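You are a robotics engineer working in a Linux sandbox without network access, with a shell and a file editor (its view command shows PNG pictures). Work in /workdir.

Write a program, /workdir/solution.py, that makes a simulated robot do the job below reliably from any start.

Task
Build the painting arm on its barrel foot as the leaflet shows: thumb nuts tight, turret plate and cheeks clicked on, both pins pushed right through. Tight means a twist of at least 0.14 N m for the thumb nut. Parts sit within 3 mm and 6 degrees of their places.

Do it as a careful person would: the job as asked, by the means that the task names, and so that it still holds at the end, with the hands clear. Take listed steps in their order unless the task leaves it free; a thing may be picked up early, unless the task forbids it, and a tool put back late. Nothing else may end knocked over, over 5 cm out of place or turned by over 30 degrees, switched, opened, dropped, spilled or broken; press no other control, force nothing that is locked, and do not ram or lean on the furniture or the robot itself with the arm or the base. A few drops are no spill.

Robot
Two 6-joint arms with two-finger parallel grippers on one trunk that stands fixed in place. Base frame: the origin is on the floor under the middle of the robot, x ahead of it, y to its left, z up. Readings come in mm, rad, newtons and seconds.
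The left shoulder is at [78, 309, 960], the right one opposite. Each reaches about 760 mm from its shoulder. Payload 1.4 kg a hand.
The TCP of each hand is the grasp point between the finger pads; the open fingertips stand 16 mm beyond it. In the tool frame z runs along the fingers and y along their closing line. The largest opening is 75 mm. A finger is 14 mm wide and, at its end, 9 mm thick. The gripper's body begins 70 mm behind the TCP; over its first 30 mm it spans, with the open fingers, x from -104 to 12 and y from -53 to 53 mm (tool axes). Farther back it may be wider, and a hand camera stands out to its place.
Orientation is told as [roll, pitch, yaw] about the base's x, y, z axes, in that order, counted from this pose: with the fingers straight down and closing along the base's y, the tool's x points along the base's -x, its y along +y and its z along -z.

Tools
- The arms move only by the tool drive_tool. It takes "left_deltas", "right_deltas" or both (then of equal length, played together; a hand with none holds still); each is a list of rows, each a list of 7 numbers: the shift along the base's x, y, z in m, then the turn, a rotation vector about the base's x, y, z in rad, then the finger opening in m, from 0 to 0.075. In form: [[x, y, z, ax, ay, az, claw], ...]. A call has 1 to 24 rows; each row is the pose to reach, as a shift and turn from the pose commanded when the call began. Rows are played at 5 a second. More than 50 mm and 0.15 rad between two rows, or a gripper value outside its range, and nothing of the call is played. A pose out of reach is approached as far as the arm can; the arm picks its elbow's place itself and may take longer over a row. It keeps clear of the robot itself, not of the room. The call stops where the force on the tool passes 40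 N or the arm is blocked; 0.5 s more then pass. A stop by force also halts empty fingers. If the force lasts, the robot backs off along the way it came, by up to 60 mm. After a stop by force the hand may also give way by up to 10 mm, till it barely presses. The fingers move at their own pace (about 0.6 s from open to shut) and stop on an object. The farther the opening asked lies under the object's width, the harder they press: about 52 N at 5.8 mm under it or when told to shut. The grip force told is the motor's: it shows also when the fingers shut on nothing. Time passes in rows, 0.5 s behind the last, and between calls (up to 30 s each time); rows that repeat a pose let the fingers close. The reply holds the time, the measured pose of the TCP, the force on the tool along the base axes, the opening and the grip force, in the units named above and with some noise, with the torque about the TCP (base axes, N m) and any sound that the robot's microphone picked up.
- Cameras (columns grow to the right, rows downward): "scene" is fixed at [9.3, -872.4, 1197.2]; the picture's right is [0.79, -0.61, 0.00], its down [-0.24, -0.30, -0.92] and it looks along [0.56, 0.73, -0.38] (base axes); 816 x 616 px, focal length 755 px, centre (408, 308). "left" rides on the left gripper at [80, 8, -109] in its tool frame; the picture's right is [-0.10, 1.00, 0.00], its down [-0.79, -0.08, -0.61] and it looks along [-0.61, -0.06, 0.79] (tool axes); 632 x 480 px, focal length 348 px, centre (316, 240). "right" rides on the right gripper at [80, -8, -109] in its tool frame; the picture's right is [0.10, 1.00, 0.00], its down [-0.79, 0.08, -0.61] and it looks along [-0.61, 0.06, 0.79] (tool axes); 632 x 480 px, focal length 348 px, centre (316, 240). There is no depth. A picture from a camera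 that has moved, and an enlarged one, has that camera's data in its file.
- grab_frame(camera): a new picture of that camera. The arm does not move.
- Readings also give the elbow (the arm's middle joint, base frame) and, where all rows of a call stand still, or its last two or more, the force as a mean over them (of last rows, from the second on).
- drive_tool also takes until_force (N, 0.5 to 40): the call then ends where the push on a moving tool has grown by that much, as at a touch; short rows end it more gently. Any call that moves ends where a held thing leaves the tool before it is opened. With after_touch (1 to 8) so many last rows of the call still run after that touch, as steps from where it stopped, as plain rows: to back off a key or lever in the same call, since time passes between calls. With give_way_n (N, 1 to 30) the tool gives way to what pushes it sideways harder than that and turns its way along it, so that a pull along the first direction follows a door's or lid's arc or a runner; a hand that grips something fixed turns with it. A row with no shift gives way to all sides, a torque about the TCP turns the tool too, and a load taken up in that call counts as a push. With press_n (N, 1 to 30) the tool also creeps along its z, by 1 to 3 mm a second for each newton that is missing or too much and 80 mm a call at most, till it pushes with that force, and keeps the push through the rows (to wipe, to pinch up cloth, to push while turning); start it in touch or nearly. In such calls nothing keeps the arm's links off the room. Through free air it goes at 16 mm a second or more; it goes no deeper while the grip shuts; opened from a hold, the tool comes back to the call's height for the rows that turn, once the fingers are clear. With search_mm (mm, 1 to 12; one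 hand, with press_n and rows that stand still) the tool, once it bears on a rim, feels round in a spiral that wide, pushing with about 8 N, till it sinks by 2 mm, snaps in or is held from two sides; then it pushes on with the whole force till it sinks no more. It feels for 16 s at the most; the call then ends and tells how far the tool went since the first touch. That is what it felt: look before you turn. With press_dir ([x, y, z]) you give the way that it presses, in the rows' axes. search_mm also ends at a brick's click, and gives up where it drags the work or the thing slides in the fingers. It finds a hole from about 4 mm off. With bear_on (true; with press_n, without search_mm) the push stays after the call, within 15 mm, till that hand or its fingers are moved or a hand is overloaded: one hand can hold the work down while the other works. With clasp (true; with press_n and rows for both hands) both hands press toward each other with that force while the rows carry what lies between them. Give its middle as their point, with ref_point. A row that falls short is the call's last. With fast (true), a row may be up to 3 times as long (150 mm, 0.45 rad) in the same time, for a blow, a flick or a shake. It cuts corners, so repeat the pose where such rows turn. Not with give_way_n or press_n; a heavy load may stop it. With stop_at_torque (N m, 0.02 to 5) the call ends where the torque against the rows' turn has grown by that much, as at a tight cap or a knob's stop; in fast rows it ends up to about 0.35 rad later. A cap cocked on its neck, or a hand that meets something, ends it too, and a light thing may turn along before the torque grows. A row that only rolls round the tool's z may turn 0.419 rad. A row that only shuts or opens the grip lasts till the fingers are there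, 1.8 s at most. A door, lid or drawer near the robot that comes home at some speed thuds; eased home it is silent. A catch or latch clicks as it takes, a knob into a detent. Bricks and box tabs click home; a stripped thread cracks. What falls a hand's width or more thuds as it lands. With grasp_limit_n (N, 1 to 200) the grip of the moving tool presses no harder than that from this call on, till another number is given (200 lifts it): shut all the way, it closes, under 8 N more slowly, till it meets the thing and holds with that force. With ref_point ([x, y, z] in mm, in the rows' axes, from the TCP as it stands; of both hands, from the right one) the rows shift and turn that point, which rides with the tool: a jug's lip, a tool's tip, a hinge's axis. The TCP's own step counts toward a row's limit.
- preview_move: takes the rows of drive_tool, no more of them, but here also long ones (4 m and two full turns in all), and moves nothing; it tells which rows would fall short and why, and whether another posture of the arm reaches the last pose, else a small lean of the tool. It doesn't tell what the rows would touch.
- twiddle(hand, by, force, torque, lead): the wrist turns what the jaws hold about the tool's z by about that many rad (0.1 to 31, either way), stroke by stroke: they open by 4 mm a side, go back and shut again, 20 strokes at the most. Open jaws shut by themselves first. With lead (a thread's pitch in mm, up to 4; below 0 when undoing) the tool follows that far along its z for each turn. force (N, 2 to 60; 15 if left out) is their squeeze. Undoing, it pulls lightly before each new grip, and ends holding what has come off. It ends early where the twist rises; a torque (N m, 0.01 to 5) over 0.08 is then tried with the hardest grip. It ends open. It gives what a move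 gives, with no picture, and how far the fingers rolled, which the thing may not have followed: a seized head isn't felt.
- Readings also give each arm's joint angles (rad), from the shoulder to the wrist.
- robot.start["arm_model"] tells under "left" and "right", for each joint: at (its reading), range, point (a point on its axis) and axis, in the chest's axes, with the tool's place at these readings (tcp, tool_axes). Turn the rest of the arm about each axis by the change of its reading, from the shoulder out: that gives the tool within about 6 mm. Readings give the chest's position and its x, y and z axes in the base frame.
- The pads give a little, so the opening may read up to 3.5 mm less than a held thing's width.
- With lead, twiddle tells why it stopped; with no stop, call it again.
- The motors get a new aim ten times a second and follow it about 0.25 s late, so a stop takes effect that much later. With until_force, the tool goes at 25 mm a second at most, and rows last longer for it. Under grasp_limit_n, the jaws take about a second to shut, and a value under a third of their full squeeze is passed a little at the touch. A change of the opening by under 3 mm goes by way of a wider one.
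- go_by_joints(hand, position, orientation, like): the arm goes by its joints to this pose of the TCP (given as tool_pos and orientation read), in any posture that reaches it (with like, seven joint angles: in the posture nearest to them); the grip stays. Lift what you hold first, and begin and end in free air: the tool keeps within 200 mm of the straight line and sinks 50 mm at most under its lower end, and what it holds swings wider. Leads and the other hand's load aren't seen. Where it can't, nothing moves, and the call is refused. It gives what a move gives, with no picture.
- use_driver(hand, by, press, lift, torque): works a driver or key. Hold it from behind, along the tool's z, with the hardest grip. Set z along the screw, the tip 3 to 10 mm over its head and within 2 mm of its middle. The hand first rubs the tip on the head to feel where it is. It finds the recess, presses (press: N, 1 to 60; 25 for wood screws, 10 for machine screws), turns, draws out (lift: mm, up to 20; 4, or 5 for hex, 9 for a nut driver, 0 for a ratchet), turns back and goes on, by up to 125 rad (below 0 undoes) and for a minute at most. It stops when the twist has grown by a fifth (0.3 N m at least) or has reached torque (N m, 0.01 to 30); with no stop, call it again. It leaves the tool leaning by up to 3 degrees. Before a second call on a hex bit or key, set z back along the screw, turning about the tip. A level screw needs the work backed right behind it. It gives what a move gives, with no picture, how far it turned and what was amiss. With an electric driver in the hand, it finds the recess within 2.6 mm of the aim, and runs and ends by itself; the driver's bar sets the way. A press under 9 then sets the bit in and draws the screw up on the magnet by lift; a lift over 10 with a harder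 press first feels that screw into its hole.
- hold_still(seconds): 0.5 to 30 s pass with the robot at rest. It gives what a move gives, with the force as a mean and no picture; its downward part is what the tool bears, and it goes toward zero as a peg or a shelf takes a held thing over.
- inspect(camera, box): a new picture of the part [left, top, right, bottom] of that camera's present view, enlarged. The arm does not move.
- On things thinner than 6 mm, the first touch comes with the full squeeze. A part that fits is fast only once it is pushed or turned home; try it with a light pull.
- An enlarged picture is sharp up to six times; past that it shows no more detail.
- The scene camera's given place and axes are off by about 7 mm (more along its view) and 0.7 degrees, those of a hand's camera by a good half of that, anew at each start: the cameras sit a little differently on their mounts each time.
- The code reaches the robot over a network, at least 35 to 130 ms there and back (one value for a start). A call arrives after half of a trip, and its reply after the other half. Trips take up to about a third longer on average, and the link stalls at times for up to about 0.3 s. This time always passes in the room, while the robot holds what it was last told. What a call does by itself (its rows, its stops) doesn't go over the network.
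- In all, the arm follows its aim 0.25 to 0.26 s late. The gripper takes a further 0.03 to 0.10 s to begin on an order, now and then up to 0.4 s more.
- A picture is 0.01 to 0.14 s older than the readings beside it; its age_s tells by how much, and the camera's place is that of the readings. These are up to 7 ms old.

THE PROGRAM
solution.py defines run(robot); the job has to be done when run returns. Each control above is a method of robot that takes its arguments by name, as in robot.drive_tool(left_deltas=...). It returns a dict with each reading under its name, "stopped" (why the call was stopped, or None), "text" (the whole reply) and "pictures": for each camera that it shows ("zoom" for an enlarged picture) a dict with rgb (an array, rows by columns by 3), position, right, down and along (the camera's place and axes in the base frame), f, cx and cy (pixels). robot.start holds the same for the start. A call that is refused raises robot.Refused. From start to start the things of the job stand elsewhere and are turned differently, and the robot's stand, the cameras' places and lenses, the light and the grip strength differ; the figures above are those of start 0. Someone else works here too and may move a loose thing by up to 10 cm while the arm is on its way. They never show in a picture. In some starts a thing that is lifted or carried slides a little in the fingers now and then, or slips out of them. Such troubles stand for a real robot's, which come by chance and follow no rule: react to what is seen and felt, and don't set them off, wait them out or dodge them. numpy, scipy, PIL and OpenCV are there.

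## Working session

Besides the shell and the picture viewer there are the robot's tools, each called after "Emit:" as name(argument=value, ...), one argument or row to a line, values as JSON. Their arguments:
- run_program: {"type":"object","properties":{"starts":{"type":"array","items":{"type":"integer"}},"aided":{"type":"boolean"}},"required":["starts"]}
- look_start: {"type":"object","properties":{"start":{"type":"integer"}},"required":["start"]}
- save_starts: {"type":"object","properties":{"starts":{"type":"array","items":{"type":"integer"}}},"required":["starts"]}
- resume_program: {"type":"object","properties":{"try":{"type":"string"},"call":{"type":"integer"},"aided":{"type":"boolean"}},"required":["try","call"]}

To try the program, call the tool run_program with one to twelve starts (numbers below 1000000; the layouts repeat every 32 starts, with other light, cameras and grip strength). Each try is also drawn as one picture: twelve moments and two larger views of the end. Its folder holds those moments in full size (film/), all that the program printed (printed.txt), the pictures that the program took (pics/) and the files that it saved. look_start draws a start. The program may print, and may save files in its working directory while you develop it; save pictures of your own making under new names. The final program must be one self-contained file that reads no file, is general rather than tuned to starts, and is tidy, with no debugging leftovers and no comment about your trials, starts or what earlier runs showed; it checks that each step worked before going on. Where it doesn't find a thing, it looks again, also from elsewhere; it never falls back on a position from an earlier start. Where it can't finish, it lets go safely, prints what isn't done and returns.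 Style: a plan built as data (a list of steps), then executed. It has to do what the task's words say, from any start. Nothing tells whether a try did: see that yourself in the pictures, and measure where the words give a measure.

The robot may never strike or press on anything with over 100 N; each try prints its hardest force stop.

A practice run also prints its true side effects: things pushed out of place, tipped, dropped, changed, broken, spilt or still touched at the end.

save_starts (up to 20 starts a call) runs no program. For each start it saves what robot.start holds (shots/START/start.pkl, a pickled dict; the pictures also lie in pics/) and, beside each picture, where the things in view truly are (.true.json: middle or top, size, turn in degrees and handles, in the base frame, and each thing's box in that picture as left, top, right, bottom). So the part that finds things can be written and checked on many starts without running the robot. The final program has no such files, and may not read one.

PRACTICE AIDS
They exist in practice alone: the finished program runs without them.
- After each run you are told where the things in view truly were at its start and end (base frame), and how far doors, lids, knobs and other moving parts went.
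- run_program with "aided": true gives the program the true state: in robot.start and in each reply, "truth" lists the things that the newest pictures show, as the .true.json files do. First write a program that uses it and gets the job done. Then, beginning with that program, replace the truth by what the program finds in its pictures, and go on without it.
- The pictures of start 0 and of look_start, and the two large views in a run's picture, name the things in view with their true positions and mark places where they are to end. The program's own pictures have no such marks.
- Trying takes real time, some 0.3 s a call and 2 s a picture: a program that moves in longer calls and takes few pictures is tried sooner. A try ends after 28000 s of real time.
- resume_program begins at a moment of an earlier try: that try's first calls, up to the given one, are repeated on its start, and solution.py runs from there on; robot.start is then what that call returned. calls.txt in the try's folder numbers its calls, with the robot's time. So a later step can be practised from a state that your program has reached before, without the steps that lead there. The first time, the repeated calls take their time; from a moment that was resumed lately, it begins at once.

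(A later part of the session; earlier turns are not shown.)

```bash
cd /workdir; cat src/60_bench.py src/65_scout.py
```

```text
# ---------------------------------------------------------------- the bench: what is known, moves and looks

SIGHT = vec(-np.sin(20 * DEG), 0, np.cos(20 * DEG))
STIFFNESS = 1.7    # N for each mm that the command lies beyond a touch


class Trouble(Exception):
    """Something did not go as planned."""


class Impasse(Exception):
    """Trying again would not help."""


class Bench:
    def __init__(self, robot):
        self.robot, self.arms, self.casts = robot, [], {}
        self.scene = self.furniture = None
        self.fitted = {"barrel": Part(BARREL, pose(), spread(0.2, 0.1))}
        self.parts, self.lost, self.missing, self.shunned = [self.fitted["barrel"]], [], [], []
        self.snaps = self.pops = 0

    def call(self, tool, **arguments):
        reply = getattr(self.robot, tool)(**arguments)
        self.snaps += "snap" in reply.get("heard", "")
        self.pops += "pop" in reply.get("heard", "")
        if reply.get("heard"): log("HEARD", reply["heard"])  # DEV
        for arm in self.arms:
            if arm.hand + "_joint angles" in reply:
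                arm.take(reply)
        self.follow_loads()
        return reply

    def follow_loads(self):
        for arm in self.arms:
            if arm.load:
                arm.load.T = arm.tool() @ arm.load.in_hand

    def lose(self, part):
        log("LOST", name_of(part.kind), part.T)  # DEV
        self.parts.remove(part)
        self.lost.append(part)
        self.fitted = {name: other for name, other in self.fitted.items() if other is not part}

    def loose(self):
        return [p for p in self.parts if p not in self.fitted.values() and all(p is not arm.load for arm in self.arms)]

    def bodies(self, but=None):
        return [(MAT, pose()), (STANDS, pose()), *[(p.shape, p.T) for p in self.parts if p is not but]]

    def landmarks(self):
        return [(MAT, pose()), (BARREL.shape, self.fitted["barrel"].T)]

    def room(self, but=None):
        return Room(self.bodies(but) + self.furniture)

    # ---- moves

    def drive(self, arm, path, opening=None, dwell=0, **options):
        """Drives through the joint readings, a row each, dwells for some rows, and returns the last reply."""
        arm.opening = arm.opening if opening is None else float(np.clip(opening, 0, WIDEST))
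        poses = [limb_poses(arm.side, q)[3] for q in path]
        poses += [poses[-1] if poses else arm.aim] * dwell
        if not np.isfinite(poses).all():
            raise Trouble("the move would leave the arm's reach")
        while poses:
            moves = itertools.takewhile(lambda m: norm(m[3:]) < 2.4, (gap(arm.aim, T) for T in poses[:24]))
            rows = [[*(m[:3] / 1000).tolist(), *m[3:].tolist(), arm.opening / 1000] for m in moves]
            reply = self.call("drive_tool", **{arm.hand + "_deltas": rows}, **options)
            arm.aim, poses = poses[len(rows) - 1], poses[len(rows):]
            short = "out of reach" in reply["text"]
            if short or reply["stopped"] or "press_n" in options:
                arm.forget_aim()
                poses = []
            arm.synced = getattr(arm, "synced", 0) and not (reply["stopped"] or "press_n" in options)  # DEV
            self.check_load(arm, reply["stopped"] or "")
            if short:
                raise Trouble("the arm could not get there")
        return reply

    def check_load(self, arm, stopped):
        part = arm.load
        if part and ("left the tool" in stopped or arm.width < arm.opening + 2):
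            arm.load = None
            self.lose(part)
            raise Trouble("the part slipped out of the fingers")

    def through(self, arm, poses, **options):
        """Moves the tool through these poses, a row each."""
        path = np.array([arm.joints(T) for T in poses])
        if not leeway(path).min() > 0.02:
            raise Trouble("the move would leave the arm's reach")
        return self.drive(arm, path, dwell=0 if options else 2, **options)

    def straight(self, arm, goal, step=15.0, **options):
        start = arm.aimed()
        move, count = gap(start, goal), int(pieces(start, goal, step)) + 1
        return self.through(arm, [nudged(start, move * k / count) for k in range(1, count + 1)], **options)

    def glide(self, arm, goal, step=12.0):
        """A straight move through free air."""
        if self.straight(arm, goal, step)["stopped"]:
            raise Trouble("the arm was stopped")
        arm.check_aim()

    def run_up(self, arm, goal, way):
        """Comes to the goal along the way, so that the joints' friction acts as it will in a push that follows."""
        self.straight(arm, shifted(goal, -10 * way), 5)
        self.through(arm, [shifted(goal, -back * way) for back in (7.5, 5, 3, 1.5, 0)])
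        arm.check_aim()

    def creep(self, arm, goal, way, force):
        """Moves the tool along the way to the goal, or till it is held up; it aims no farther ahead than that force allows."""
        lead, left = force / STIFFNESS, gap(arm.tool(), goal)[:3] @ way
        while True:
            self.straight(arm, shifted(goal, -max(left - lead, 0) * way), 1.3)
            before, left = left, gap(arm.tool(), goal)[:3] @ way
            log("creep", before, gap(arm.tool(), goal), arm.force)  # DEV
            if before <= lead or before - left < 0.45 * lead:
                return

    def wiggle(self, arm, goal, way, force):
        """Circles round the line that leads along the way to the goal, and pushes with that force meanwhile."""
        left, share = gap(arm.tool(), goal)[:3] @ way, np.linspace(0, 1, 22)
        middle, outward = shifted(goal, -max(left - force / STIFFNESS, 0) * way), unit(np.cross(way, (1, 1, 1)))
        self.through(arm, [shifted(middle, radius * rot(way * turn) @ outward)
                           for radius, turn in zip(2.8 * np.sin(np.pi * share).clip(0) ** 0.6, 5 * np.pi * share)])
        log("wiggled", left, gap(arm.tool(), goal), arm.force)  # DEV

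    def withdraw(self, arm):
        """Draws the fingers back, or more upward where the arm's reach asks for it."""
        goals = [shifted(backed(arm.tool(), back), up * EZ) for back, up in ((35, 0), (20, 20), (0, 35), (15, 0))]
        self.straight(arm, next((T for T in goals if leeway(arm.joints(T)) > 0.04), goals[0]), 10)

    def grip(self, arm, opening):
        self.drive(arm, [], opening, 1)

    def press(self, arm, way, force, rows, path=(), **options):
        """Lets the tool creep along the way till it pushes with that force, takes it along the path, and eases off."""
        ends = [limb_poses(arm.side, arm.joints(shifted(arm.aimed(), far * way)))[3][:3, 3] for far in (0, 10)]
        along = unit(ends[1] - ends[0])
        path = [joints_for(arm.side, arm.aim)] * rows + [arm.joints(T) for T in path]
        reply = self.drive(arm, path, press_n=force, press_dir=along.tolist(), **options)
        if not reply["stopped"]:
            arm.aim = shifted(arm.aim, along * np.clip(-arm.force @ along, 0, 25) / STIFFNESS)
            self.straight(arm, arm.tool(), 6)
            arm.aim_checks = 0
        return reply

    def travel(self, arm, goal, opening=None):
        """Moves the tool to the goal over the things on the table."""
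        q, opening = arm.joints(goal), arm.width if arm.load or opening is None else min(opening, WIDEST)
        room = self.room(arm.load)
        route = leeway(q) > 0.03 and (room.route(arm, q, opening) or room.route(arm, q, opening, ROOMY))
        if not route:
            raise Trouble("there is no free way for the arm")
        for via, opening in route:
            if self.drive(arm, joint_line(arm, arm.q, via, 26 if arm.load else 36)[1:], opening, 1)["stopped"]:
                raise Trouble("the arm was stopped on its way")
            arm.check_aim()
        resync(self, arm)  # DEV

    def park(self, arm):
        goal = arm.tool(PARKED)
        if norm(gap(arm.tool(), goal)[:3]) > 60:
            self.travel(arm, goal)

    def take_up(self, arm):
        for other in self.arms:
            if other is not arm:
                self.park(other)

    def viewpoint(self, arm, focus, distance, roll=0.0):
        """A tool pose from which the hand's camera looks down on the focus past the fingers; None if there is none."""
        x, y, _ = focus - arm.shoulder()
        room = self.room(arm.load)
        for share, pitch in itertools.product((1, 0.5, 0), sorted(np.arange(-40, 61, 10) * DEG, key=abs)):
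            R = rz(np.arctan2(y, x)) @ ry(-pitch) @ rz(share * roll) @ DOWN
            T = pose(focus - R @ (distance * SIGHT + arm.mount[:3, 3]), R)
            q = arm.joints(T)
            if (leeway(q) > 0.12 and 0.55 < q[2] < 2.0 and arm.side * put(inv(arm.chest), T[:3, 3])[1] < 100
                    and room.takes_path(arm, np.array([q]), WIDE, [WIDEST]) and room.passable(arm, T, WIDEST)):
                return T
        return None

    # ---- looks

    def picture(self, camera, box=None):
        reply = self.call("inspect", camera=camera, box=box) if box else self.call("grab_frame", camera=camera)
        return reply["pictures"]["zoom" if box else camera]

    def blockers(self, camera):
        return [body for arm in self.arms for body in arm.bodies()[:3 if arm.hand == camera else None]]

    def view(self, picture, camera, T):
        view = View(picture, T, self.blockers(camera))
        view.cast = self.casts.get(camera)
        return view

    def enlarged(self, camera, wide, focus, size):
        """A closer view of that many mm around the focus."""
        half = np.clip(wide.f * size / wide.depth(focus) / wide.size[1], 1 / 6, 1) * wide.size / 2
        middle = wide.pixel(focus).clip(half, wide.size - half)
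        return self.view(self.picture(camera, [*(middle - half).tolist(), *(middle + half).tolist()]), camera, wide.T)

    def scene_view(self, focus=None, size=0):
        if focus is None:
            return self.view(self.picture("scene"), "scene", self.scene.T)
        return self.enlarged("scene", self.scene, focus, size)

    def look(self, arm, *closer):
        """The hand camera's views, wide and of each (focus, size). The arm learns from them where it is."""
        picture = self.picture(arm.hand)
        if pieces(picture_pose(picture), arm.read @ arm.told_mount, 0.5) > 1:
            self.call("hold_still", seconds=0.5)
            picture = self.picture(arm.hand)
        expected, cov = arm.camera()
        wide, bodies, prior = self.view(picture, arm.hand, expected), self.bodies(), 3 * cov + spread(0.5, 0.1)
        unsure = np.trace(levered(cov, wide.on_level(wide.middle * (1, 0.5)) - wide.eye)[:2, :2]) > 25
        if unsure and square_to_grid(wide):
            step_to_grid(wide)
            fit_camera([wide], spread(1.5, 0.4), bodies, self.landmarks()[:1])
            (best, shift), (second, _) = cell_scores(wide, self.landmarks(), 2)[:2]
            wide.T, prior, unsure = shifted(wide.T, shift), spread(1.5, 0.4), best < 1.25 * second
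        fit = fit_camera([wide], prior, bodies, self.landmarks())
        log("look", arm.hand, unsure, fit.score, fit.support, gap(expected, wide.T), np.trace(cov[:3, :3]) ** 0.5)  # DEV
        if unsure or fit.score < 0.25 or fit.support < 12:
            wide.T = expected
        else:
            self.casts.setdefault(arm.hand, wide.cast)
            arm.learn(wide.T, 2 * fit.cov + spread(0.1, 0.03))
            self.follow_loads()
            wide.blockers = self.blockers(arm.hand)
        return [wide, *(self.enlarged(arm.hand, wide, *c) for c in closer)]

    def watch(self, arm, focus, size):
        """Views of the focus by the hand's camera and the fixed one."""
        wide, close = self.look(arm, (focus, size))
        return [close, self.scene_view(focus, size), wide]

    def visit(self, arm, stations, distance, *closer):
        """The views from above each (focus, roll) that the arm can get to; it ends parked."""
        views = []
        self.take_up(arm)
        for focus, roll in stations:
            goal = self.viewpoint(arm, focus, distance, roll)
            if goal is not None:
                self.travel(arm, goal, WIDEST)
                views += self.look(arm, *closer)
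        self.park(arm)
        return views

    def refit(self, part, views, *doubts, others=(), least=0.2):
        """Fits the part to the views, from its pose and the other poses with each doubt, and keeps a good fit."""
        sights = sights_of(views, self.bodies(part), part.centre, part.shape.radius * (2 if len(others) else 1) + 8)
        fits = [fit_shape(part.shape, T, part.cov + doubt, sights) for T in (part.T, *others) for doubt in doubts]
        fit = max(fits, key=lambda f: f.score - 0.02 * min(fits.index(f), 2))
        log("refit", name_of(part.kind), [(f.score, gap(part.T, f.T)) for f in fits], fit.support, fit.doubt())  # DEV
        if fit.score < least:
            return False
        part.T, part.cov = fit.T, 2 * fit.cov
        return True


# ---------------------------------------------------------------- knowing where the parts are

SWEEP = ((-20, 130, 0), (-120, 130, 1.2), (-130, 330, 0), (-30, 300, -1.2), (110, 330, 0), (110, 100, 0))
CLOSER_SWEEP = ((-150, 40, 0.8), (-170, 200, -0.8), (-140, 400, 0.8), (0, 420, -0.8), (0, 220, 0.8), (150, 380, 0.8),
                (160, 200, -0.8), (150, 20, 0.8))


class Scout(Bench):
    def set_up(self):
        """Finds the mat, and places the cameras and the arms on it."""
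        start = self.robot.start
        picture = start["pictures"]["scene"]
        T = find_mat(picture)
        if T is None:
            picture = self.picture("scene")
            T = find_mat(picture)
        if T is None:
            raise Trouble("the mat is not to be seen")
        told = picture_pose(picture)
        origin = np.r_[(told @ inv(T) + shifted(told, -T[:3, 3]))[:2, 3] / 2, MAT_HEIGHT]
        chest = pose(start["chest position"] - origin)
        self.furniture = [(TRUNK, chest), (CLOTH, pose()), (LEAFLET, pose((190, 0, 0)))]
        for hand in SIDES:
            self.arms.append(arm := Arm(hand, chest, None))
            arm.take(start)
            arm.forget_aim()
            arm.told_mount = inv(arm.read) @ picture_pose(start["pictures"][hand])
            arm.mount = true_mount([View(start["pictures"][hand], arm.told_mount)], arm.told_mount)
        self.parts += [Part(s.kind, pose(s.home), spread((0.5, 0.5, 0.3), (0.3, 0.3, 1)), handled=True)
                       for s in PLAN if s.home]
        self.lost += sorted((Part(s.kind, None, None) for s in PLAN if not s.home), key=lambda p: -p.kind.bulk)
        for arm in self.arms:
            self.park(arm)
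        self.scene = self.view(self.picture("scene"), "scene", T)
        views = [self.scene, self.scene_view(30 * EZ, 170), *self.scene_tiles()]
        fit_camera(views, spread(1.5, 0.15), self.bodies(), self.landmarks(), 4)
        self.casts["scene"] = self.scene.cast
        views += self.sweep(SWEEP, 330)
        self.furniture[0] = TRUNK, pose(np.mean([arm.base()[:3, 3] for arm in self.arms], 0))
        self.find(views)
        self.review()

    def scene_tiles(self):
        return [self.scene_view(vec(x, y, 0), 260) for x in (-110, 90) for y in (-310, -40, 240)]

    def sweep(self, stations, distance):
        """Each hand's views of its half of the table."""
        return [view for arm in self.arms for view in self.visit(
            arm, [(vec(x, -20 - y * arm.side, 0), roll * arm.side) for x, y, roll in stations], distance)]

    def views_round(self, point):
        arms = sorted(self.arms, key=lambda arm: norm(arm.shoulder() - point))
        stations = [(point + (0, -50, 0), 1.2), (point + (50, 0, 0), 0), (point + (0, 50, 0), -1.2)]
        return [*self.visit(arms[0], stations, 280), *self.visit(arms[1], stations[1:2], 300), self.scene_view(point, 260)]

    def search(self):
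        """Looks for the lost parts: round where they were last, then all over the table. The rest count as missing."""
        last_seen = [part.centre * (1, 1, 0) for part in self.lost if part.T is not None]
        views = []
        for more in (lambda: [view for point in last_seen for view in self.views_round(point)],
                     lambda: self.sweep(CLOSER_SWEEP, 270) + self.scene_tiles(), lambda: self.sweep(SWEEP, 330)):
            views += more()
            self.find(views)
            if not self.lost:
                return
        self.missing, self.lost = self.missing + self.lost, []

    def find(self, views):
        """Looks in the views for each lost part."""
        if not views:
            return
        colours = {part.kind.colour for part in self.lost}
        spots, raised_spots = blobs(views, self.bodies() + [(CLOTH, pose())], colours), {}
        if any(part.handled for part in self.lost):
            raised_spots = blobs_on_top(views, self.bodies(), colours)
        for part in list(self.lost):
            best = None
            if part.T is not None and self.refit(part, views, spread(1, 2), others=part.bound_for, least=0.36):
                self.found(part)
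                continue
            for spot in spots[part.kind.colour] + raised_spots.get(part.kind.colour, []):
                taken = any(p.shape.distance(put(inv(p.T), [spot]))[0] < 4 for p in self.parts)
                if not taken and not (best and best.score > 0.33):
                    fit = recognise(part.kind, spot, views, self.bodies())
                    log("find", name_of(part.kind), spot, fit and (fit.score, fit.support, fit.T))  # DEV
                    best = fit if fit and (not best or fit.score > best.score) else best
            if best and best.score > 0.27:
                part.T, part.cov = best.T, 4 * best.cov + lying_doubt(0.5, 1, best.tipped)
                self.found(part)

    def found(self, part):
        log("FOUND", name_of(part.kind), part.T)  # DEV
        part.clarity = 0.0
        self.lost.remove(part)
        self.parts.append(part)
        foot = max(self.furniture[-1][1][0, 3], put(part.T, part.shape.hull)[:, 0].max() + 8)
        self.furniture[-1] = LEAFLET, pose(foot * EX)

    def likeness(self, part, view):
        """How well the view bears out the part's pose; None if it doesn't show enough of it."""
        sights = clearest([view], self.bodies(part), part.centre, part.shape.radius + 5)
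        fit = sights and fit_shape(part.shape, part.T, part.cov + spread(0.4, 0.7), sights, 2, 120)
        return fit.score if fit and sum(len(p.J) for p in fit.probes) > 25 else None

    def review(self):
        """Checks with the fixed camera that the loose parts still lie where they did."""
        view = self.scene_view()
        for part in self.loose():
            clarity = self.likeness(part, view)
            if clarity is not None and clarity < 0.6 * part.clarity:
                close = self.likeness(part, self.scene_view(part.centre, 2 * part.shape.radius + 40))
                log("REVIEW", name_of(part.kind), part.clarity, clarity, close)  # DEV
                if close is not None and close < min(0.27, 0.7 * part.clarity):
                    self.lose(part)
                part.clarity = clarity
            part.clarity = part.clarity or clarity or 0.0
```

```bash
cd /workdir; sed -n 1,330p src/70_build.py
```

```text
# ---------------------------------------------------------------- handling parts

class Handler(Scout):
    def examine(self, arm, part, *doubts, others=()):
        """Measures the part from where the hand is, and gives it up as lost if it isn't there."""
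        views = self.watch(arm, part.centre, 2 * part.shape.radius + 25)
        seen = self.refit(part, views, *doubts, others=others)
        show("examine", views, [(part.shape, part.T)])  # DEV
        if not seen:
            self.lose(part)
            raise Trouble("the part is not where it should be")
        return views

    def refit_held(self, arm, views):
        """Measures the held part, which may have slid or swung between the pads."""
        part, tool = arm.load, arm.tool()
        pads = put(tool, 7 * EZ)
        slides = [levered(spread((s, 0.6, s), (1.5, 3 * s, 1.5), tool[:3, :3]), part.centre - pads) for s in (2, 5)]
        if part.settling is None:
            seen = self.refit(part, views, spread(0.4, 0.7), *slides, least=0.27)
        else:
            others = [tool @ part.settling, halfway(part.T, tool @ part.settling)]
            seen = self.refit(part, views, spread(0.4, 0.7), slides[0] + spread(1, 4), others=others, least=0.27)
        swung = [nudged(part.T, np.r_[0, 0, 0, a * DEG * tool[:3, 1]], pads) for a in range(-105, 106, 15) if a]
        seen = seen or self.refit(part, views, slides[0] + spread(1, 2), others=swung)
        part.in_hand = inv(tool) @ part.T
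        if not seen:
            raise Trouble("the part has shifted in the fingers")

    def approach(self, part, move):
        """How wide to open the fingers for the move, and the pose to look at the part from."""
        grasp, room = part.T @ move.relabel @ move.grasp, self.room(part)
        way_in = np.array([backed(grasp, back) for back in (0, 10, 20)])
        opening = move.gap and next((move.gap + extra for extra in (20, 14)
                                     if room.takes_hand(way_in, move.gap + extra + 2, TIGHT).all()), move.gap + 8)
        room = self.room()
        for back, height in ((60, 70), (45, 60), (35, 45), (35, 0)):
            T = backed(grasp, back)
            T = shifted(T, max(0, height - put(T, 16 * EZ)[2]) * EZ)
            q = move.arm.joints(T)
            if leeway(q) > 0.06 and room.takes_path(move.arm, np.array([q]), ROOMY, [opening]):
                break
        return T, opening

    def draw_near(self, part, move):
        """Brings the hand before the part and measures it anew; returns the tool's pose for the move."""
        arm = move.arm
        self.take_up(arm)
        self.travel(arm, *self.approach(part, move))
        self.review()
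        if self.lost:
            raise Trouble("a part has been moved")
        before = part.T
        views = self.examine(arm, part, spread(0.5, 1), spread((4, 4, 1), (2, 2, 8)))
        if len(part.kind.flips) > 1 and not part.handled:
            sights = sights_of(views, self.bodies(part), part.centre, part.shape.radius + 8)
            fits = [judged(part.kind, part.T @ flip, False, 1.2, sights, None, 2000) for flip in part.kind.flips]
            log("flips", [(f.score, f.evidence) for f in fits])  # DEV
            part.T = max(fits, key=lambda fit: fit.evidence * (1.15 if fit is fits[0] else 1)).T
        grasp = part.T @ move.relabel @ move.grasp
        if pieces(before, part.T, 20) > 3 or not self.room(part).takes_hand(
                shifted(grasp, 1.5 * EZ)[None], max(arm.opening - 3, 0), TIGHT)[0]:
            raise Trouble("the part lies otherwise than it seemed to")
        part.T, part.handled = part.T @ move.relabel, True
        self.shunned.append(grasp)
        return grasp

    def pick(self, part, move, lift):
        arm, grasp = move.arm, self.draw_near(part, move)
        self.glide(arm, backed(grasp, 24))
        for _ in range(2):
            stopped = self.straight(arm, grasp, 5, until_force=15)["stopped"]
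            log("at grasp", gap(arm.tool(), grasp), arm.force)  # DEV
            if norm(gap(arm.tool(), grasp)[:3]) < 1.7:
                break
            if not stopped:
                arm.aim_checks = 1
                arm.check_aim()
        opening = arm.opening
        if norm(gap(arm.tool(), grasp)[:3]) < 5:
            self.grip(arm, move.width - 7)
        log("closed", move.width, arm.width, gap(arm.tool(), grasp), arm.force)  # DEV
        if not move.width - 3.3 < arm.width < move.gap + (0.7 if move.gap == move.width else 6):
            self.grip(arm, opening)
            self.withdraw(arm)
            self.examine(arm, part, spread(0.5, 1), spread((4, 4, 1), (2, 2, 8)))
            raise Trouble("the fingers did not close on the part")
        views = self.look(arm, (part.centre, 2 * part.shape.radius + 15))
        tool = arm.tool()
        held = nudged(pose(), gap(pose(), inv(tool) @ grasp) * (1, 0, 1, 0, 1, 0))
        part.T, part.cov = tool @ held @ inv(move.square), spread((0.6, 0.6, 0.6), (1, 1.5, 1), tool[:3, :3])
        if move.purpose == "tow":
            part.settling, askew = inv(tool) @ part.T, tool @ held @ inv(move.grasp)
            self.refit(part, views, spread(0, 0), spread(2, 4), others=[halfway(part.T, askew), askew])
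        else:
            part.settling = None
            self.refit(part, views, spread(0, 0))
        show("closed", views, [(part.shape, part.T), *arm.bodies()[:2]])  # DEV
        arm.load, part.in_hand, part.stuck, part.clarity = part, inv(tool) @ part.T, False, 0.0
        if self.straight(arm, shifted(tool, lift), 10, until_force=25)["stopped"]:
            self.release(arm)
            raise Trouble("the part would not come free")
        self.shunned.pop()
        log("lifted", arm.width, gap(pose(), part.in_hand @ move.grasp))  # DEV

    def release(self, arm):
        arm.load = None
        self.grip(arm, arm.width + 9.5)
        self.withdraw(arm)

    def put_down(self, arm, rest):
        part = arm.load
        self.travel(arm, shifted(rest, 15 * EZ) @ inv(part.in_hand))
        with contextlib.suppress(Trouble):
            self.refit_held(arm, self.watch(arm, part.centre, 2 * part.shape.radius + 25))
        self.glide(arm, shifted(rest, 5 * EZ) @ inv(part.in_hand))
        self.straight(arm, shifted(rest, -1.5 * EZ) @ inv(part.in_hand), 1.5)
        log("put down", gap(part.T, rest), arm.force)  # DEV
        self.release(arm)
        part.T, part.cov = rest, lying_doubt(1.5, 2, False)
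        self.examine(arm, part, spread(0, 0), spread((4, 4, 1), (2, 2, 8)))

    def resting_place(self, arm):
        """Where on the mat the held part can be put down, in whatever way its hold allows; None if nowhere."""
        part, room = arm.load, self.room(arm.load)
        held = Grasps(np.array(part.kind.variants)[:, None] @ inv(part.in_hand), vec(arm.width), vec(0))
        holds = Holds(room, [arm], part.kind, held)
        rests = [stop.T @ part.kind.variants[costs.argmin()]
                 for stop in sorted(holds.stopovers, key=lambda stop: stop.holds.min() + stop.cost)[:20]
                 for costs in [holds.at(stop.T)] if np.isfinite(costs.min())]
        lowest = np.r_[put(part.T, part.shape.hull), put(arm.tool(), FINGER_TIP.hull)][:, 2].min()
        rests += [shifted(part.T, spot - (*part.centre[:2], lowest - 3)) for spot in holds.spots()]
        return next((rest for rest in rests
                     if room.passable(arm, shifted(rest, 15 * EZ) @ inv(part.in_hand), arm.width, part)), None)

    def set_aside(self, arm):
        with contextlib.suppress(Trouble):
            self.refit_held(arm, self.watch(arm, arm.load.centre, 2 * arm.load.shape.radius + 25))
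        rest = self.resting_place(arm)
        if rest is None:
            raise Trouble("there is no place to put the part down")
        self.put_down(arm, rest)

    def drag(self, part, move):
        """Drags the part along under the shut fingertips."""
        arm, shift = move.arm, gap(part.T, move.rest)[:3]
        start = self.draw_near(part, move)
        self.glide(arm, shifted(start, 6 * EZ))
        self.straight(arm, shifted(start, -5 * EZ), 3, until_force=8)
        path = [shifted(arm.aimed(), share * shift) for share in np.linspace(0, 1, 21)[1:]]
        self.press(arm, -EZ, 3, 4, path)
        log("dragged", shift, gap(start, arm.tool()), arm.force)  # DEV
        part.T = shifted(part.T, gap(start, arm.tool())[:3] * (1, 1, 0))
        self.straight(arm, backed(shifted(arm.tool(), 20 * EZ), 25), 10)
        self.lose(part)
        self.search()


# ---------------------------------------------------------------- fitting parts

PITCH, RUNNING_GRIP, FULL_GRIP, TIGHT_TWIST = 1.0, 15, 200, 0.25
PLAY = spread(0.2, 0.2), spread((1.5, 1.5, 1), 1.5)    # how far a fitted part may have moved: hardly, or within its play
FOOT = vec(0, 15, 75)    # the point that the upright arm leans about


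class Fitter(Handler):
    def goal(self, step):
        parent = self.fitted.get(step.on)
        return (parent.T if parent else self.goal(next(s for s in PLAN if s.name == step.on))) @ pose(step.place)

    def miss(self, part, step):
        """The shift and turn that would bring the part's nose, or that of a look-alike pose, to its place."""
        goal = self.goal(step) @ pose(step.nose)
        V = max(step.kind.variants, key=lambda V: ((part.T @ V)[:3, :3] * goal[:3, :3]).sum())
        return gap(part.T @ V @ pose(step.nose), goal)

    def short(self, part, step):
        return self.miss(part, step)[:3] @ step.way

    def aside(self, part, step):
        miss = self.miss(part, step)[:3]
        return miss - (miss @ step.way) * step.way

    def tilt(self, part, step):
        turn = self.miss(part, step)[3:]
        return norm(np.cross(turn, step.way) if len(step.kind.variants) > 4 else turn)

    def engaged(self, part, step):
        return (norm(self.aside(part, step)) < 3.5 and self.tilt(part, step) < 10 * DEG
                and -3 < self.short(part, step) < step.stroke + 2)

    def on_rim(self, part, step):
        return self.short(part, step) > step.stroke - 3.5

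    def tool_at(self, arm, step, short):
        """The tool's pose with the held part that far short of its place."""
        return shifted(self.goal(step), -short * step.way) @ inv(arm.load.in_hand)

    def refit_parent(self, step, views):
        """Measures the part that takes the step's part."""
        parent = self.fitted[step.on]
        leaning = [PLAY[0] + levered(spread(0, 2.5), parent.centre - FOOT)] if step.frail else []
        if not self.refit(parent, views, *PLAY, *leaning, least=0.15) and step.frail:
            self.lose(parent)
            raise Trouble(f"the {step.on} has left its place")

    def check(self, arm, part, step, *doubts, others=()):
        """Measures a part that has been let go, and the one that takes it."""
        self.refit_parent(step, self.examine(arm, part, *doubts, others=others))

    def sight(self, arm, step):
        """Measures the held part and the one that takes it."""
        part = arm.load
        mouth = put(shifted(self.goal(step), -step.stroke * step.way), step.nose)
        views = self.watch(arm, (mouth + part.centre) / 2, 2 * part.shape.radius + norm(mouth - part.centre) / 2 + 25)
        self.refit_parent(step, views)
        self.refit_held(arm, views)
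        show("sight", views, [(part.shape, part.T), (self.fitted[step.on].shape, self.fitted[step.on].T)])  # DEV
        log("MISS", self.miss(part, step), arm.force)  # DEV

    def line_up(self, arm, step):
        """Brings the part to just before its hole, by the readings and then by the pictures."""
        arm.aim_checks = 0
        for _ in range(4):
            for _ in range(3):
                self.run_up(arm, self.tool_at(arm, step, step.stroke + 4), step.way)
                log("ran up", self.miss(arm.load, step))  # DEV
                if norm(self.aside(arm.load, step)) < 0.5:
                    break
            self.sight(arm, step)
            if norm(self.aside(arm.load, step)) < 0.75:
                break

    def depth(self, arm, step):
        """How far short of its place the hand has room to bring the part."""
        room = self.room(arm.load)
        for short in np.arange(step.slacks[0], step.slacks[-1] + 3.1):
            tool = self.tool_at(arm, step, short)
            if leeway(arm.joints(tool)) > 0.04 and all(room.takes_hand(tool[None], arm.width + extra, TIGHT)[0] for extra in (1, 7)):
                return short
        raise Trouble("the hand has no room with the part held so")

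    def push(self, arm, step, depth):
        """Pushes the part in till it is that far short of its place, with a wiggle where it is held up inside."""
        part, end, force = arm.load, depth - (2 if depth == step.slacks[0] else 0.5), 6 if step.frail else 9
        for wiggles in range(3):
            if wiggles:
                self.wiggle(arm, self.tool_at(arm, step, end), step.way, force - 1)
            self.creep(arm, self.tool_at(arm, step, end), step.way, force)
            log("pushed", self.miss(part, step), arm.force)  # DEV
            if step.frail or self.on_rim(part, step) or self.short(part, step) > depth + 1.5:
                self.sight(arm, step)
            if self.on_rim(part, step) or self.short(part, step) < depth + 2:
                return

    def wipe(self, arm, step):
        """Slides the part that bears on the rim across its hole, with a light push."""
        aside = self.aside(arm.load, step)
        middle = self.tool_at(arm, step, step.stroke - 3.5)
        self.through(arm, [shifted(middle, far * unit(aside))
                           for far in (*np.arange(-norm(aside), 2.6, 0.6), 1.5, 0.5, 0)])

    def feel(self, arm, step, attempt):
        """Seeks the hole with a part that bears on its rim."""
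        if attempt % 2 == 0:
            self.wipe(arm, step)
        elif step.frail:
            self.wiggle(arm, self.tool_at(arm, step, 0), step.way, 4)
        else:
            self.press(arm, step.way, 4, 10, search_mm=7)
        log("felt", attempt, self.miss(arm.load, step), arm.force)  # DEV

    def insert(self, arm, step):
        part, parent, snaps = arm.load, self.fitted[step.on], self.snaps
        part.bound_for = [shifted(self.goal(step), -share * step.stroke * step.way) for share in (0, 0.3, 0.6)]
        self.travel(arm, self.tool_at(arm, step, step.stroke + 12))
        self.sight(arm, step)
        self.shunned.append(self.tool_at(arm, step, 0))
        for attempt in range(6):
            self.line_up(arm, step)
            depth, unloaded = self.depth(arm, step), parent.T
            self.push(arm, step, depth)
            if self.on_rim(part, step) and self.snaps == snaps:
                self.feel(arm, step, attempt)
                self.push(arm, step, depth)
            if step.finish == "click" and self.snaps == snaps and not self.on_rim(part, step):
                self.press(arm, step.way, 12, 10)
                self.sight(arm, step)
            part.clicked = step.finish == "click" and self.snaps > snaps
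            if part.clicked or not self.on_rim(part, step) and self.short(part, step) < max(step.slacks[-1], depth) + 3.5:
                return self.shunned.pop()
            parent.T = unloaded
            out = step.stroke + 5 - self.short(part, step)
            if self.straight(arm, shifted(arm.tool(), -out * step.way), 3, until_force=14 if step.frail else 25)["stopped"]:
                return None
        raise Trouble("the part would not go in")

    def way_to_poke(self, part, step, left):
        """An arm and its tool's pose on the part from which to push it in by what is left."""
        goal, room = self.goal(step), self.room()
        at_home = Room(self.bodies(part) + self.furniture + [(part.shape, goal)])
        for point in step.backs:
            pokes = pokes_at(vec(*point), step.way)
            holds = Holds(at_home, self.arms, part.kind, pokes, self.shunned)
            for a, _, k in holds.distinct(holds.at(goal, step.way, left + 5), 30):
                if room.passable(self.arms[a], shifted(goal @ pokes.tools[0, k], -(left + 15) * step.way), 0):
                    return self.arms[a], pokes.tools[0, k]
        raise Trouble("no fingertip can get at the part")

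    def poke(self, part, step, force):
        """Pushes the part home with the shut fingertips."""
        left = max(self.short(part, step), 0)
        arm, poke = self.way_to_poke(part, step, left)
        log("poke", arm.hand, left, poke)  # DEV
        self.take_up(arm)
        self.travel(arm, shifted(self.goal(step) @ poke, -(left + 15) * step.way), 0)
        self.check(arm, part, step, spread(0.5, 1))
        home, arm.aim_checks = shifted(self.goal(step) @ poke, 4 * step.way), 0
        self.run_up(arm, shifted(home, -(left + 4) * step.way), step.way)
        beyond = shifted(home, (force / STIFFNESS if step.finish == "click" else force / 3) * step.way)
        for wiggles in range(3):
            if wiggles:
                self.wiggle(arm, beyond, step.way, min(force, 6))
            self.creep(arm, beyond, step.way, force)
            left = np.clip(gap(arm.tool(), home)[:3] @ step.way, 0, left)
            if left < 0.8 or step.finish == "click":
                break
        log("poked", gap(arm.tool(), home), arm.force)  # DEV
        part.T = shifted(self.goal(step), -left * step.way)
        self.straight(arm, shifted(arm.tool(), -20 * step.way), 10)
```

```bash
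cd /workdir; sed -n 331,640p src/70_build.py
```

```text
        self.check(arm, part, step, spread(0.7, 1), spread(1 + 3 * np.abs(step.way), 3))

    def screw(self, nut, step):
        """Turns the nut down, stroke by stroke, and tightens it."""
        room = self.room()
        for arm, grasp, sweep in Holds(self.room(nut), self.arms, NUT, None, self.shunned).sweeps(self.goal(step)):
            if room.passable(arm, backed(self.goal(step) @ grasp, 40), 28):
                break
        else:
            raise Trouble("the fingers have no room to turn the nut")
        log("sweep", arm.hand, grasp, sweep / DEG)  # DEV

        def turned_to(a):
            return shifted(self.goal(step), height * EZ) @ pose(R=rz(-a)) @ grasp

        def stroke(end, pace, grip, twist):
            """Turns the nut with that grip, lets go and turns back; returns how far it got if the twist stopped it."""
            self.drive(arm, [], 0, 1, grasp_limit_n=grip)
            held, start = abs(arm.width - 18.8) < 2, arm.tool()
            stopped = held and self.through(arm, map(turned_to, np.linspace(0, end, int(end / pace) + 2)[1:]),
                                            stop_at_torque=twist)["stopped"]
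            got = -gap(start, arm.tool())[5]
            log("stroke", grip, arm.width, got / DEG, arm.torque * 100, arm.force)  # DEV
            self.drive(arm, [], 28, 1, grasp_limit_n=FULL_GRIP)
            self.through(arm, map(turned_to, np.linspace(got, 0, int(abs(got) / 0.13) + 3)[1:]))
            if not held:
                self.withdraw(arm)
                raise Trouble("the fingers did not close on the nut")
            return got if stopped else None

        def measured():
            nut.T, nut.cov = shifted(self.goal(step), height * EZ), spread((0.3, 0.3, 0.8), 0.3)
            self.examine(arm, nut, spread(0, 0))
            log("NUT", self.short(nut, step))  # DEV
            return self.short(nut, step)

        height = self.short(nut, step)
        self.take_up(arm)
        self.travel(arm, backed(turned_to(0), 35), 28)
        height = measured()
        self.glide(arm, turned_to(0))
        heights = [height]
        while height > 0.6 and (len(heights) < 4 or height < heights[-4] - 0.8):
            for _ in range(3 if height > 1.3 else 1):
                height -= PITCH * sweep / (2 * np.pi)
                if stroke(sweep, 0.13, RUNNING_GRIP, 0.12) is not None:
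                    break
            heights.append(height := measured())
        tight = 0
        while height < 1.5 and tight < 2 and len(heights) < 30:
            got = stroke(min(sweep, 1.0), 0.035, FULL_GRIP, TIGHT_TWIST)
            tight = 0 if got is None else tight + 1
            heights.append(height)
        height = measured()
        self.withdraw(arm)
        if tight < 2 or height > 1.2:
            raise Trouble("the nut did not come tight")


# ---------------------------------------------------------------- carrying out the plan

class Builder(Fitter):
    def part_for(self, step):
        if all(part.kind is not step.kind for part in self.loose()):
            self.missing, self.lost = [], self.lost + self.missing
            self.search()
        parts = [part for part in self.loose() if part.kind is step.kind]
        if not parts:
            raise Impasse(f"the {step.name} is not to be found")
        if len(parts) == 1:
            return parts[0]
        return min(parts, key=lambda part: (not self.engaged(part, step),
                                            Holds(self.room(part), self.arms, part.kind).at(part.T, rough=True).min()))

    def way_out(self, part, step):
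        """The way along which the part sits where it is, and how far it has to go back to come free."""
        if self.engaged(part, step):
            return step.way, step.stroke + 8 - self.short(part, step)
        sunk = -self.room(part).headroom(put(part.T, part.shape.cover(4)), 1).min()
        return -EZ, float(np.clip(sunk + 6, 20, 80))

    def options(self, part, planner, direct, way, far):
        """The moves to go on with, the better sorts first."""
        room = self.room(part)
        picks = Holds(room, self.arms, part.kind, None, self.shunned).at(part.T, way, far)
        if np.isfinite(picks).any():
            yield from planner.moves(part.T, picks, direct)
        fetcher = Fetcher(room, self.arms, part.kind, part.T, self.shunned)
        yield from fetcher.tows(way, far)
        yield from fetcher.drags()

    def advance(self, part, planner, direct=True):
        """Makes the next move with the part; returns the arm if that now holds it for its place."""
        room, (way, far) = self.room(), self.way_out(part, planner.step)
        for move in self.options(part, planner, direct, way, far):
            if room.passable(move.arm, *self.approach(part, move)):
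                break
        else:
            raise Trouble("there is no way to take hold of the part")
        log("plan", move.purpose, move.arm.hand, move.cost, move.width, move.gap, move.rest, part.T @ move.relabel @ move.grasp)  # DEV
        if move.purpose == "drag":
            return self.drag(part, move)
        self.pick(part, move, -far * way)
        if move.purpose == "tow":
            return self.set_aside(move.arm)
        return move.arm if move.purpose == "fit" else self.put_down(move.arm, move.rest)

    def rooms_to_come(self, step):
        """The step's part, the room as it will be at that step, and the room that is free both now and then."""
        loose, added = self.loose(), []
        for earlier in PLAN[:PLAN.index(step) + 1]:
            if earlier.name not in self.fitted:
                part = next((p for p in loose if p.kind is earlier.kind), None)
                loose = [p for p in loose if p is not part]
                added.append((earlier.kind.shape, self.goal(earlier)))
        stay = [(MAT, pose()), (STANDS, pose()), *[(p.shape, p.T) for p in [*loose, *self.fitted.values()]]]
        return part, Room(stay + added[:-1] + self.furniture), Room(self.bodies(part) + added[:-1] + self.furniture)

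    def make_ready(self, step):
        """Moves the step's part now, if it lies out of reach or the growing work would bar the way to it."""
        for _ in range(4):
            part, later, both = self.rooms_to_come(step)
            if part is None:
                return
            planner = Planner(both, self.arms, step, self.goal(step), self.shunned)
            then, now = (planner.value(Holds(room, self.arms, part.kind).at(part.T)) for room in (later, self.room(part)))
            log("ready", step.name, then, now)  # DEV
            if then < now + 1.5:
                return
            self.advance(part, planner, direct=False)

    def bring(self, part, step):
        """Brings the part into its place, or as near to it as the hand has room."""
        planner = Planner(self.room(part), self.arms, step, self.goal(step), self.shunned)
        for _ in range(7):
            if arm := self.advance(part, planner):
                break
        else:
            raise Trouble("the part could not be turned the right way")
        self.insert(arm, step)
        left = max(self.short(part, step), 0)
        self.release(arm)
        sunk = [shifted(self.goal(step), -share * left * step.way) for share in ((0.5, 0) if left > 4 else (0,))]
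        self.check(arm, part, step, spread(0.6, 1), spread(1 + 3 * np.abs(step.way), 3), others=sunk)
        log("LET GO", self.miss(part, step), part.clicked)  # DEV

    def seated(self, part, step):
        if step.finish == "click":
            return part.clicked
        return self.short(part, step) < 1.5 and norm(self.aside(part, step)) < 2.5 and self.tilt(part, step) < 5 * DEG

    def fit(self, step):
        if step.on not in self.fitted:
            return
        part = self.part_for(step)
        if not part.clicked and (part.stuck or not self.engaged(part, step)):
            self.bring(part, step)
        if not part.clicked and not self.engaged(part, step):
            raise Trouble("the part did not stay in its place")
        if step.finish == "screw":
            part.stuck = self.short(part, step) > step.stroke - 3.5
            if part.stuck:
                raise Trouble("the nut is not on its thread")
            self.screw(part, step)
        else:
            for force in (6, 7, 8) if step.frail else (14, 20, 26) if step.finish == "click" else (8, 12, 16):
                if step.backs and not self.seated(part, step):
                    snaps = self.snaps
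                    self.poke(part, step, force)
                    part.clicked = step.finish == "click" and self.snaps > snaps
            part.stuck = not self.seated(part, step)
            if part.stuck:
                raise Trouble("the part is not home")
        log("PLACED", step.name, self.miss(part, step))  # DEV
        self.fitted[step.name] = part

    def click_again(self):
        """A pop tells that a clicked part has come loose: presses them in turn till as many have clicked."""
        steps = [step for step in reversed(PLAN) if step.finish == "click" and step.name in self.fitted]
        for force, step in itertools.product((16, 24), sorted(steps, key=lambda step: step.name != "far cheek")):
            if self.pops > 0:
                snaps = self.snaps
                with contextlib.suppress(Trouble):
                    self.poke(self.fitted[step.name], step, force)
                self.pops -= self.snaps - snaps
        if self.pops > 0:
            print("A clicked part popped, and was not heard to click again.")
        self.pops = 0

    def let_down(self, arm):
        """Lowers the held part where it is, till it touches something, and lets go."""
        part = arm.load
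        height = self.room(part).headroom(put(part.T, part.shape.cover(5)), 0).min()
        with contextlib.suppress(Trouble):
            self.straight(arm, shifted(arm.tool(), -max(height, 0) * EZ), 6, until_force=8)
        if arm.load:
            self.lose(part)
            self.release(arm)

    def back_away(self, arm):
        away = arm.tool() if arm.load else backed(arm.tool(), 30)
        self.straight(arm, shifted(away, 25 * EZ), 8, until_force=15)

    def clear_hands(self):
        """Puts down what is held and parks the arms; a hand that is hemmed in backs away first."""
        for arm in sorted(self.arms, key=lambda arm: not arm.load):
            for way_out in (self.back_away, self.let_down, None):
                try:
                    if arm.load:
                        self.set_aside(arm)
                    self.park(arm)
                    break
                except Trouble as error:
                    log("TROUBLE clearing", error)  # DEV
                    if way_out is None:
                        raise
                    with contextlib.suppress(Trouble):
                        (way_out if arm.load else self.back_away)(arm)

    def persist(self, action, step, tries):
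        """Tries the action till it works; after a trouble it clears the hands and looks where the parts are."""
        self.shunned, trouble = [], None
        for _ in range(tries):
            try:
                if trouble:
                    self.clear_hands()
                    self.review()
                if self.lost:
                    self.search()
                if self.pops:
                    self.click_again()
                return action(step)
            except (Trouble, self.robot.Refused) as error:
                log("TROUBLE", step.name, error)  # DEV
                trouble = error
        raise Impasse(f"{step.name}: {trouble}")

    def loosened(self):
        """Looks at the finished arm from several sides; returns the names of the parts that have left their places."""
        middle, steps = vec(0, 0, 130), [step for step in PLAN if step.finish == "push" or step.on in ("forearm", "wrist block")]
        views = [view for arm in self.arms for view in self.visit(arm, [(middle, 0)], 300, (middle, 200))]
        views.append(self.scene_view(middle, 220))
        for name in ("upper link", "forearm"):
            self.refit(self.fitted[name], views, *PLAY)
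        faults = []
        for step in steps:
            part = self.fitted[step.name]
            if not self.refit(part, views, spread(0.5, 1), spread(2 + 2 * np.abs(step.way), 3), least=0.15):
                self.lose(part)
                return [*faults, step.name]
            log("WORK", step.name, self.miss(part, step))  # DEV
            faults += [] if self.seated(part, step) else [step.name]
        show("work", views, [(p.shape, p.T) for p in self.fitted.values()])  # DEV
        return faults

    def prepare(self):
        """Moves the parts that lie awkwardly; one that can't be got at is tried again after the others."""
        waiting = [step for step in PLAN if not step.home]
        if ONLY: waiting = [step for step in waiting if step.name in ONLY]  # DEV
        for step in waiting * 2:
            if step in waiting:
                with contextlib.suppress(Impasse):
                    self.persist(self.make_ready, step, 3)
                    waiting.remove(step)

    def build(self):
        if not self.arms:  # DEV
            self.set_up()  # DEV
            checkpoint(self, "prepare")  # DEV
        if len(self.fitted) == 1 and not getattr(self, "prepared", 0):  # DEV
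            self.prepare(); self.prepared = 1  # DEV
        #FINAL self.set_up()
        #FINAL self.prepare()
        for _ in range(len(PLAN) + 12):
            step = next((step for step in PLAN if step.name not in self.fitted), None)
            if ONLY: step = next((step for step in PLAN if step.name not in self.fitted and step.name in ONLY), None)  # DEV
            checkpoint(self, step.name if step else "inspect")  # DEV
            if step and step.name == UPTO: return  # DEV
            if step:
                self.persist(self.fit, step, 8)
            elif faults := self.persist(lambda _: self.loosened(), PLAN[-1], 3):
                self.fitted = {name: part for name, part in self.fitted.items() if name not in faults}
            else:
                return
        raise Impasse("some parts do not stay in their places")


def run(robot):
    builder = Builder(robot)
    try:
        builder.build()
        print("The painting arm is built.")
    except (Impasse, Trouble, robot.Refused) as error:
        print(f"Stopped: {error}.")
        print("Not done:", ", ".join(step.name for step in PLAN if step.name not in builder.fitted) or "the last check")
    finally:
        with contextlib.suppress(Trouble, robot.Refused):
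            builder.clear_hands()
```

```bash
cd /workdir; ls dev dev/cases; cat dev/stub.py; cat dev/t_lost.py; cat dev/build.py; cat dev/ed.py
```

```text
dev:
__pycache__
body_D.pkl
build.py
cad.py
cam.py
cases
dims.json
ed.py
err.pkl
err.py
fallback.py
fitcad.py
fitfinger.py
found_0.pkl
found_1.pkl
found_11.pkl
found_12.pkl
found_13.pkl
found_15.pkl
found_2.pkl
found_3.pkl
found_5.pkl
found_6.pkl
found_9.pkl
g1.py
g2.py
g3.py
grab.py
harness.py
hb.py
kin.py
lg.sh
lib.py
loc0.py
loc1.py
loc2.py
mk.py
mock.py
mode.json
mont.py
ortho.py
ov.py
rp.py
s_body.py
s_finger.py
s_nut.py
s_rep.py
s_stair.py
s_survey.py
scenes.pkl
sheet.py
show.py
src_027
stub.py
t1.py
t_aim.py
t_aim2.py
t_body.py
t_body2.py
t_body3.py
t_cast.py
t_cell.py
t_col.py
t_droop.py
t_find.py
t_kal.py
t_leaf.py
t_lost.py
t_mask.py
t_mat.py
t_mat2.py
t_mock.py
t_plan.py
t_rest.py
t_rim.py
t_top.py
t_track.py
t_tur.py
t_why.py
tab.py
truth.py
txt.py

dev/cases:
027_start10_50.pkl
027_start14_54.pkl
027_start3_161.pkl
027_start3_46.pkl
027_start3_75.pkl
027_start3_92.pkl
027_start44_52.pkl
027_start4_54.pkl
027_start5_1025.pkl
027_start5_54.pkl
027_start5_957.pkl
027_start6_1215.pkl
027_start6_1271.pkl
027_start6_1294.pkl
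027_start6_1321.pkl
027_start6_1380.pkl
027_start6_50.pkl
027_start8_54.pkl
027_start8_961.pkl
import sys
sys.path.insert(0,'/workdir/dev')
from harness import *
def run(robot):
    b,mode=begin(robot)
    try:
        if mode.get('script'): exec(open('/workdir/dev/'+mode['script']).read(),{**globals(),'b':b,'mode':mode})
        else:
            lib.UPTO=mode.get("upto")
            b.build();log('DONE');print('DONE')
    except (Exception,Cap): log(traceback.format_exc());print(traceback.format_exc()[-90:])
    import resource;log('END cpu',time.process_time(),'MB',resource.getrusage(0).ru_maxrss//1024)
"""t_lost.py home S.. | case NAME..: recognition of lost parts."""
import sys
from harness import *
STATE['dir']='view';V=os.environ.get('V')
if V: lib.log=lambda *a:print('   ',*map(fmt,a))
def err(kind,T,T0): return min((gap(T0@pose(kind.shape.centre),T@v@pose(kind.shape.centre)) for v in kind.variants),key=lambda g:norm(g[3:]))
def fresh(f):
    b,views=load(f)
    for p in b.parts+b.lost: p.__dict__.setdefault('came_from',None)
    return b,views
for a in sys.argv[2:]:
    if sys.argv[1]=='home':
        b,views=fresh(min(glob.glob(f'dev/cases/027_start{a}_*'),key=lambda f:int(f[:-4].split('_')[-1])));o=''
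        import rp;b.parts=rp.ck(f'027_start{a}',55).parts;b.lost=[]
        for part in [p for p in b.parts if p.handled]:
            if os.environ.get('K') and name_of(part.kind) not in os.environ['K']: continue
            T0=part.T;b.lose(part);part.T=None;t=time.time();b.find(views)
            if b.lost: o+=' %s MISSED'%name_of(part.kind);b.found(setattr(part,'T',T0) or part)
            else:
                e=err(part.kind,part.T,T0);o+=' %s %s'%(name_of(part.kind)[:4].lower(),'ok' if pieces(pose(),nudged(pose(),e*(1,1,1,.1,.1,.1)),3)<1 else 'WRONG'+fmt(e));part.T=T0
            o+='(%.0fs)'%(time.time()-t)
        print(a,o,flush=True)
    else:
        b,views=fresh(f'dev/cases/027_start{a}.pkl');L=list(b.lost);t=time.time();b.find(views)
        print(a,[(name_of(p.kind),'MISSED' if p in b.lost else fmt(p.T)) for p in L],'%.0fs'%(time.time()-t),flush=True)
"""Writes the self-contained program."""
import glob,re,sys
text=''.join(open(f).read().strip('\n')+'\n\n\n' for f in sorted(glob.glob('/workdir/src/[0-9]*.py')))
lines=[l.replace('#FINAL ','') for l in text.split('\n') if not l.rstrip().endswith('# DEV')]
out='\n'.join(lines).replace('except Trouble as error:\n                    if way_out','except Trouble:\n                    if way_out').rstrip('\n')+'\n'
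assert not re.search(r'(?<![.\w])(log|show|checkpoint|resync|ONLY|UPTO|name_of)\(|DEV',out)
compile(out,'solution','exec');open(sys.argv[1] if sys.argv[1:] else '/workdir/solution.py','w').write(out);print(len(out.split('\n')),'lines')
def sub(f,a,b,n=1):
    import glob;f=glob.glob('/workdir/src/'+f+'*')[0]
    s=open(f).read();assert s.count(a)==n,(f,a,s.count(a));open(f,'w').write(s.replace(a,b))
def between(f,a,z,b):
    """Replaces from the start of a up to the start of z (None: the end)."""
    import glob;f=glob.glob('/workdir/src/'+f+'*')[0]
    s=open(f).read();assert s.count(a)==1,(f,a,s.count(a));i=s.index(a);j=len(s) if z is None else s.index(z,i+1);open(f,'w').write(s[:i]+b+s[j:])
```

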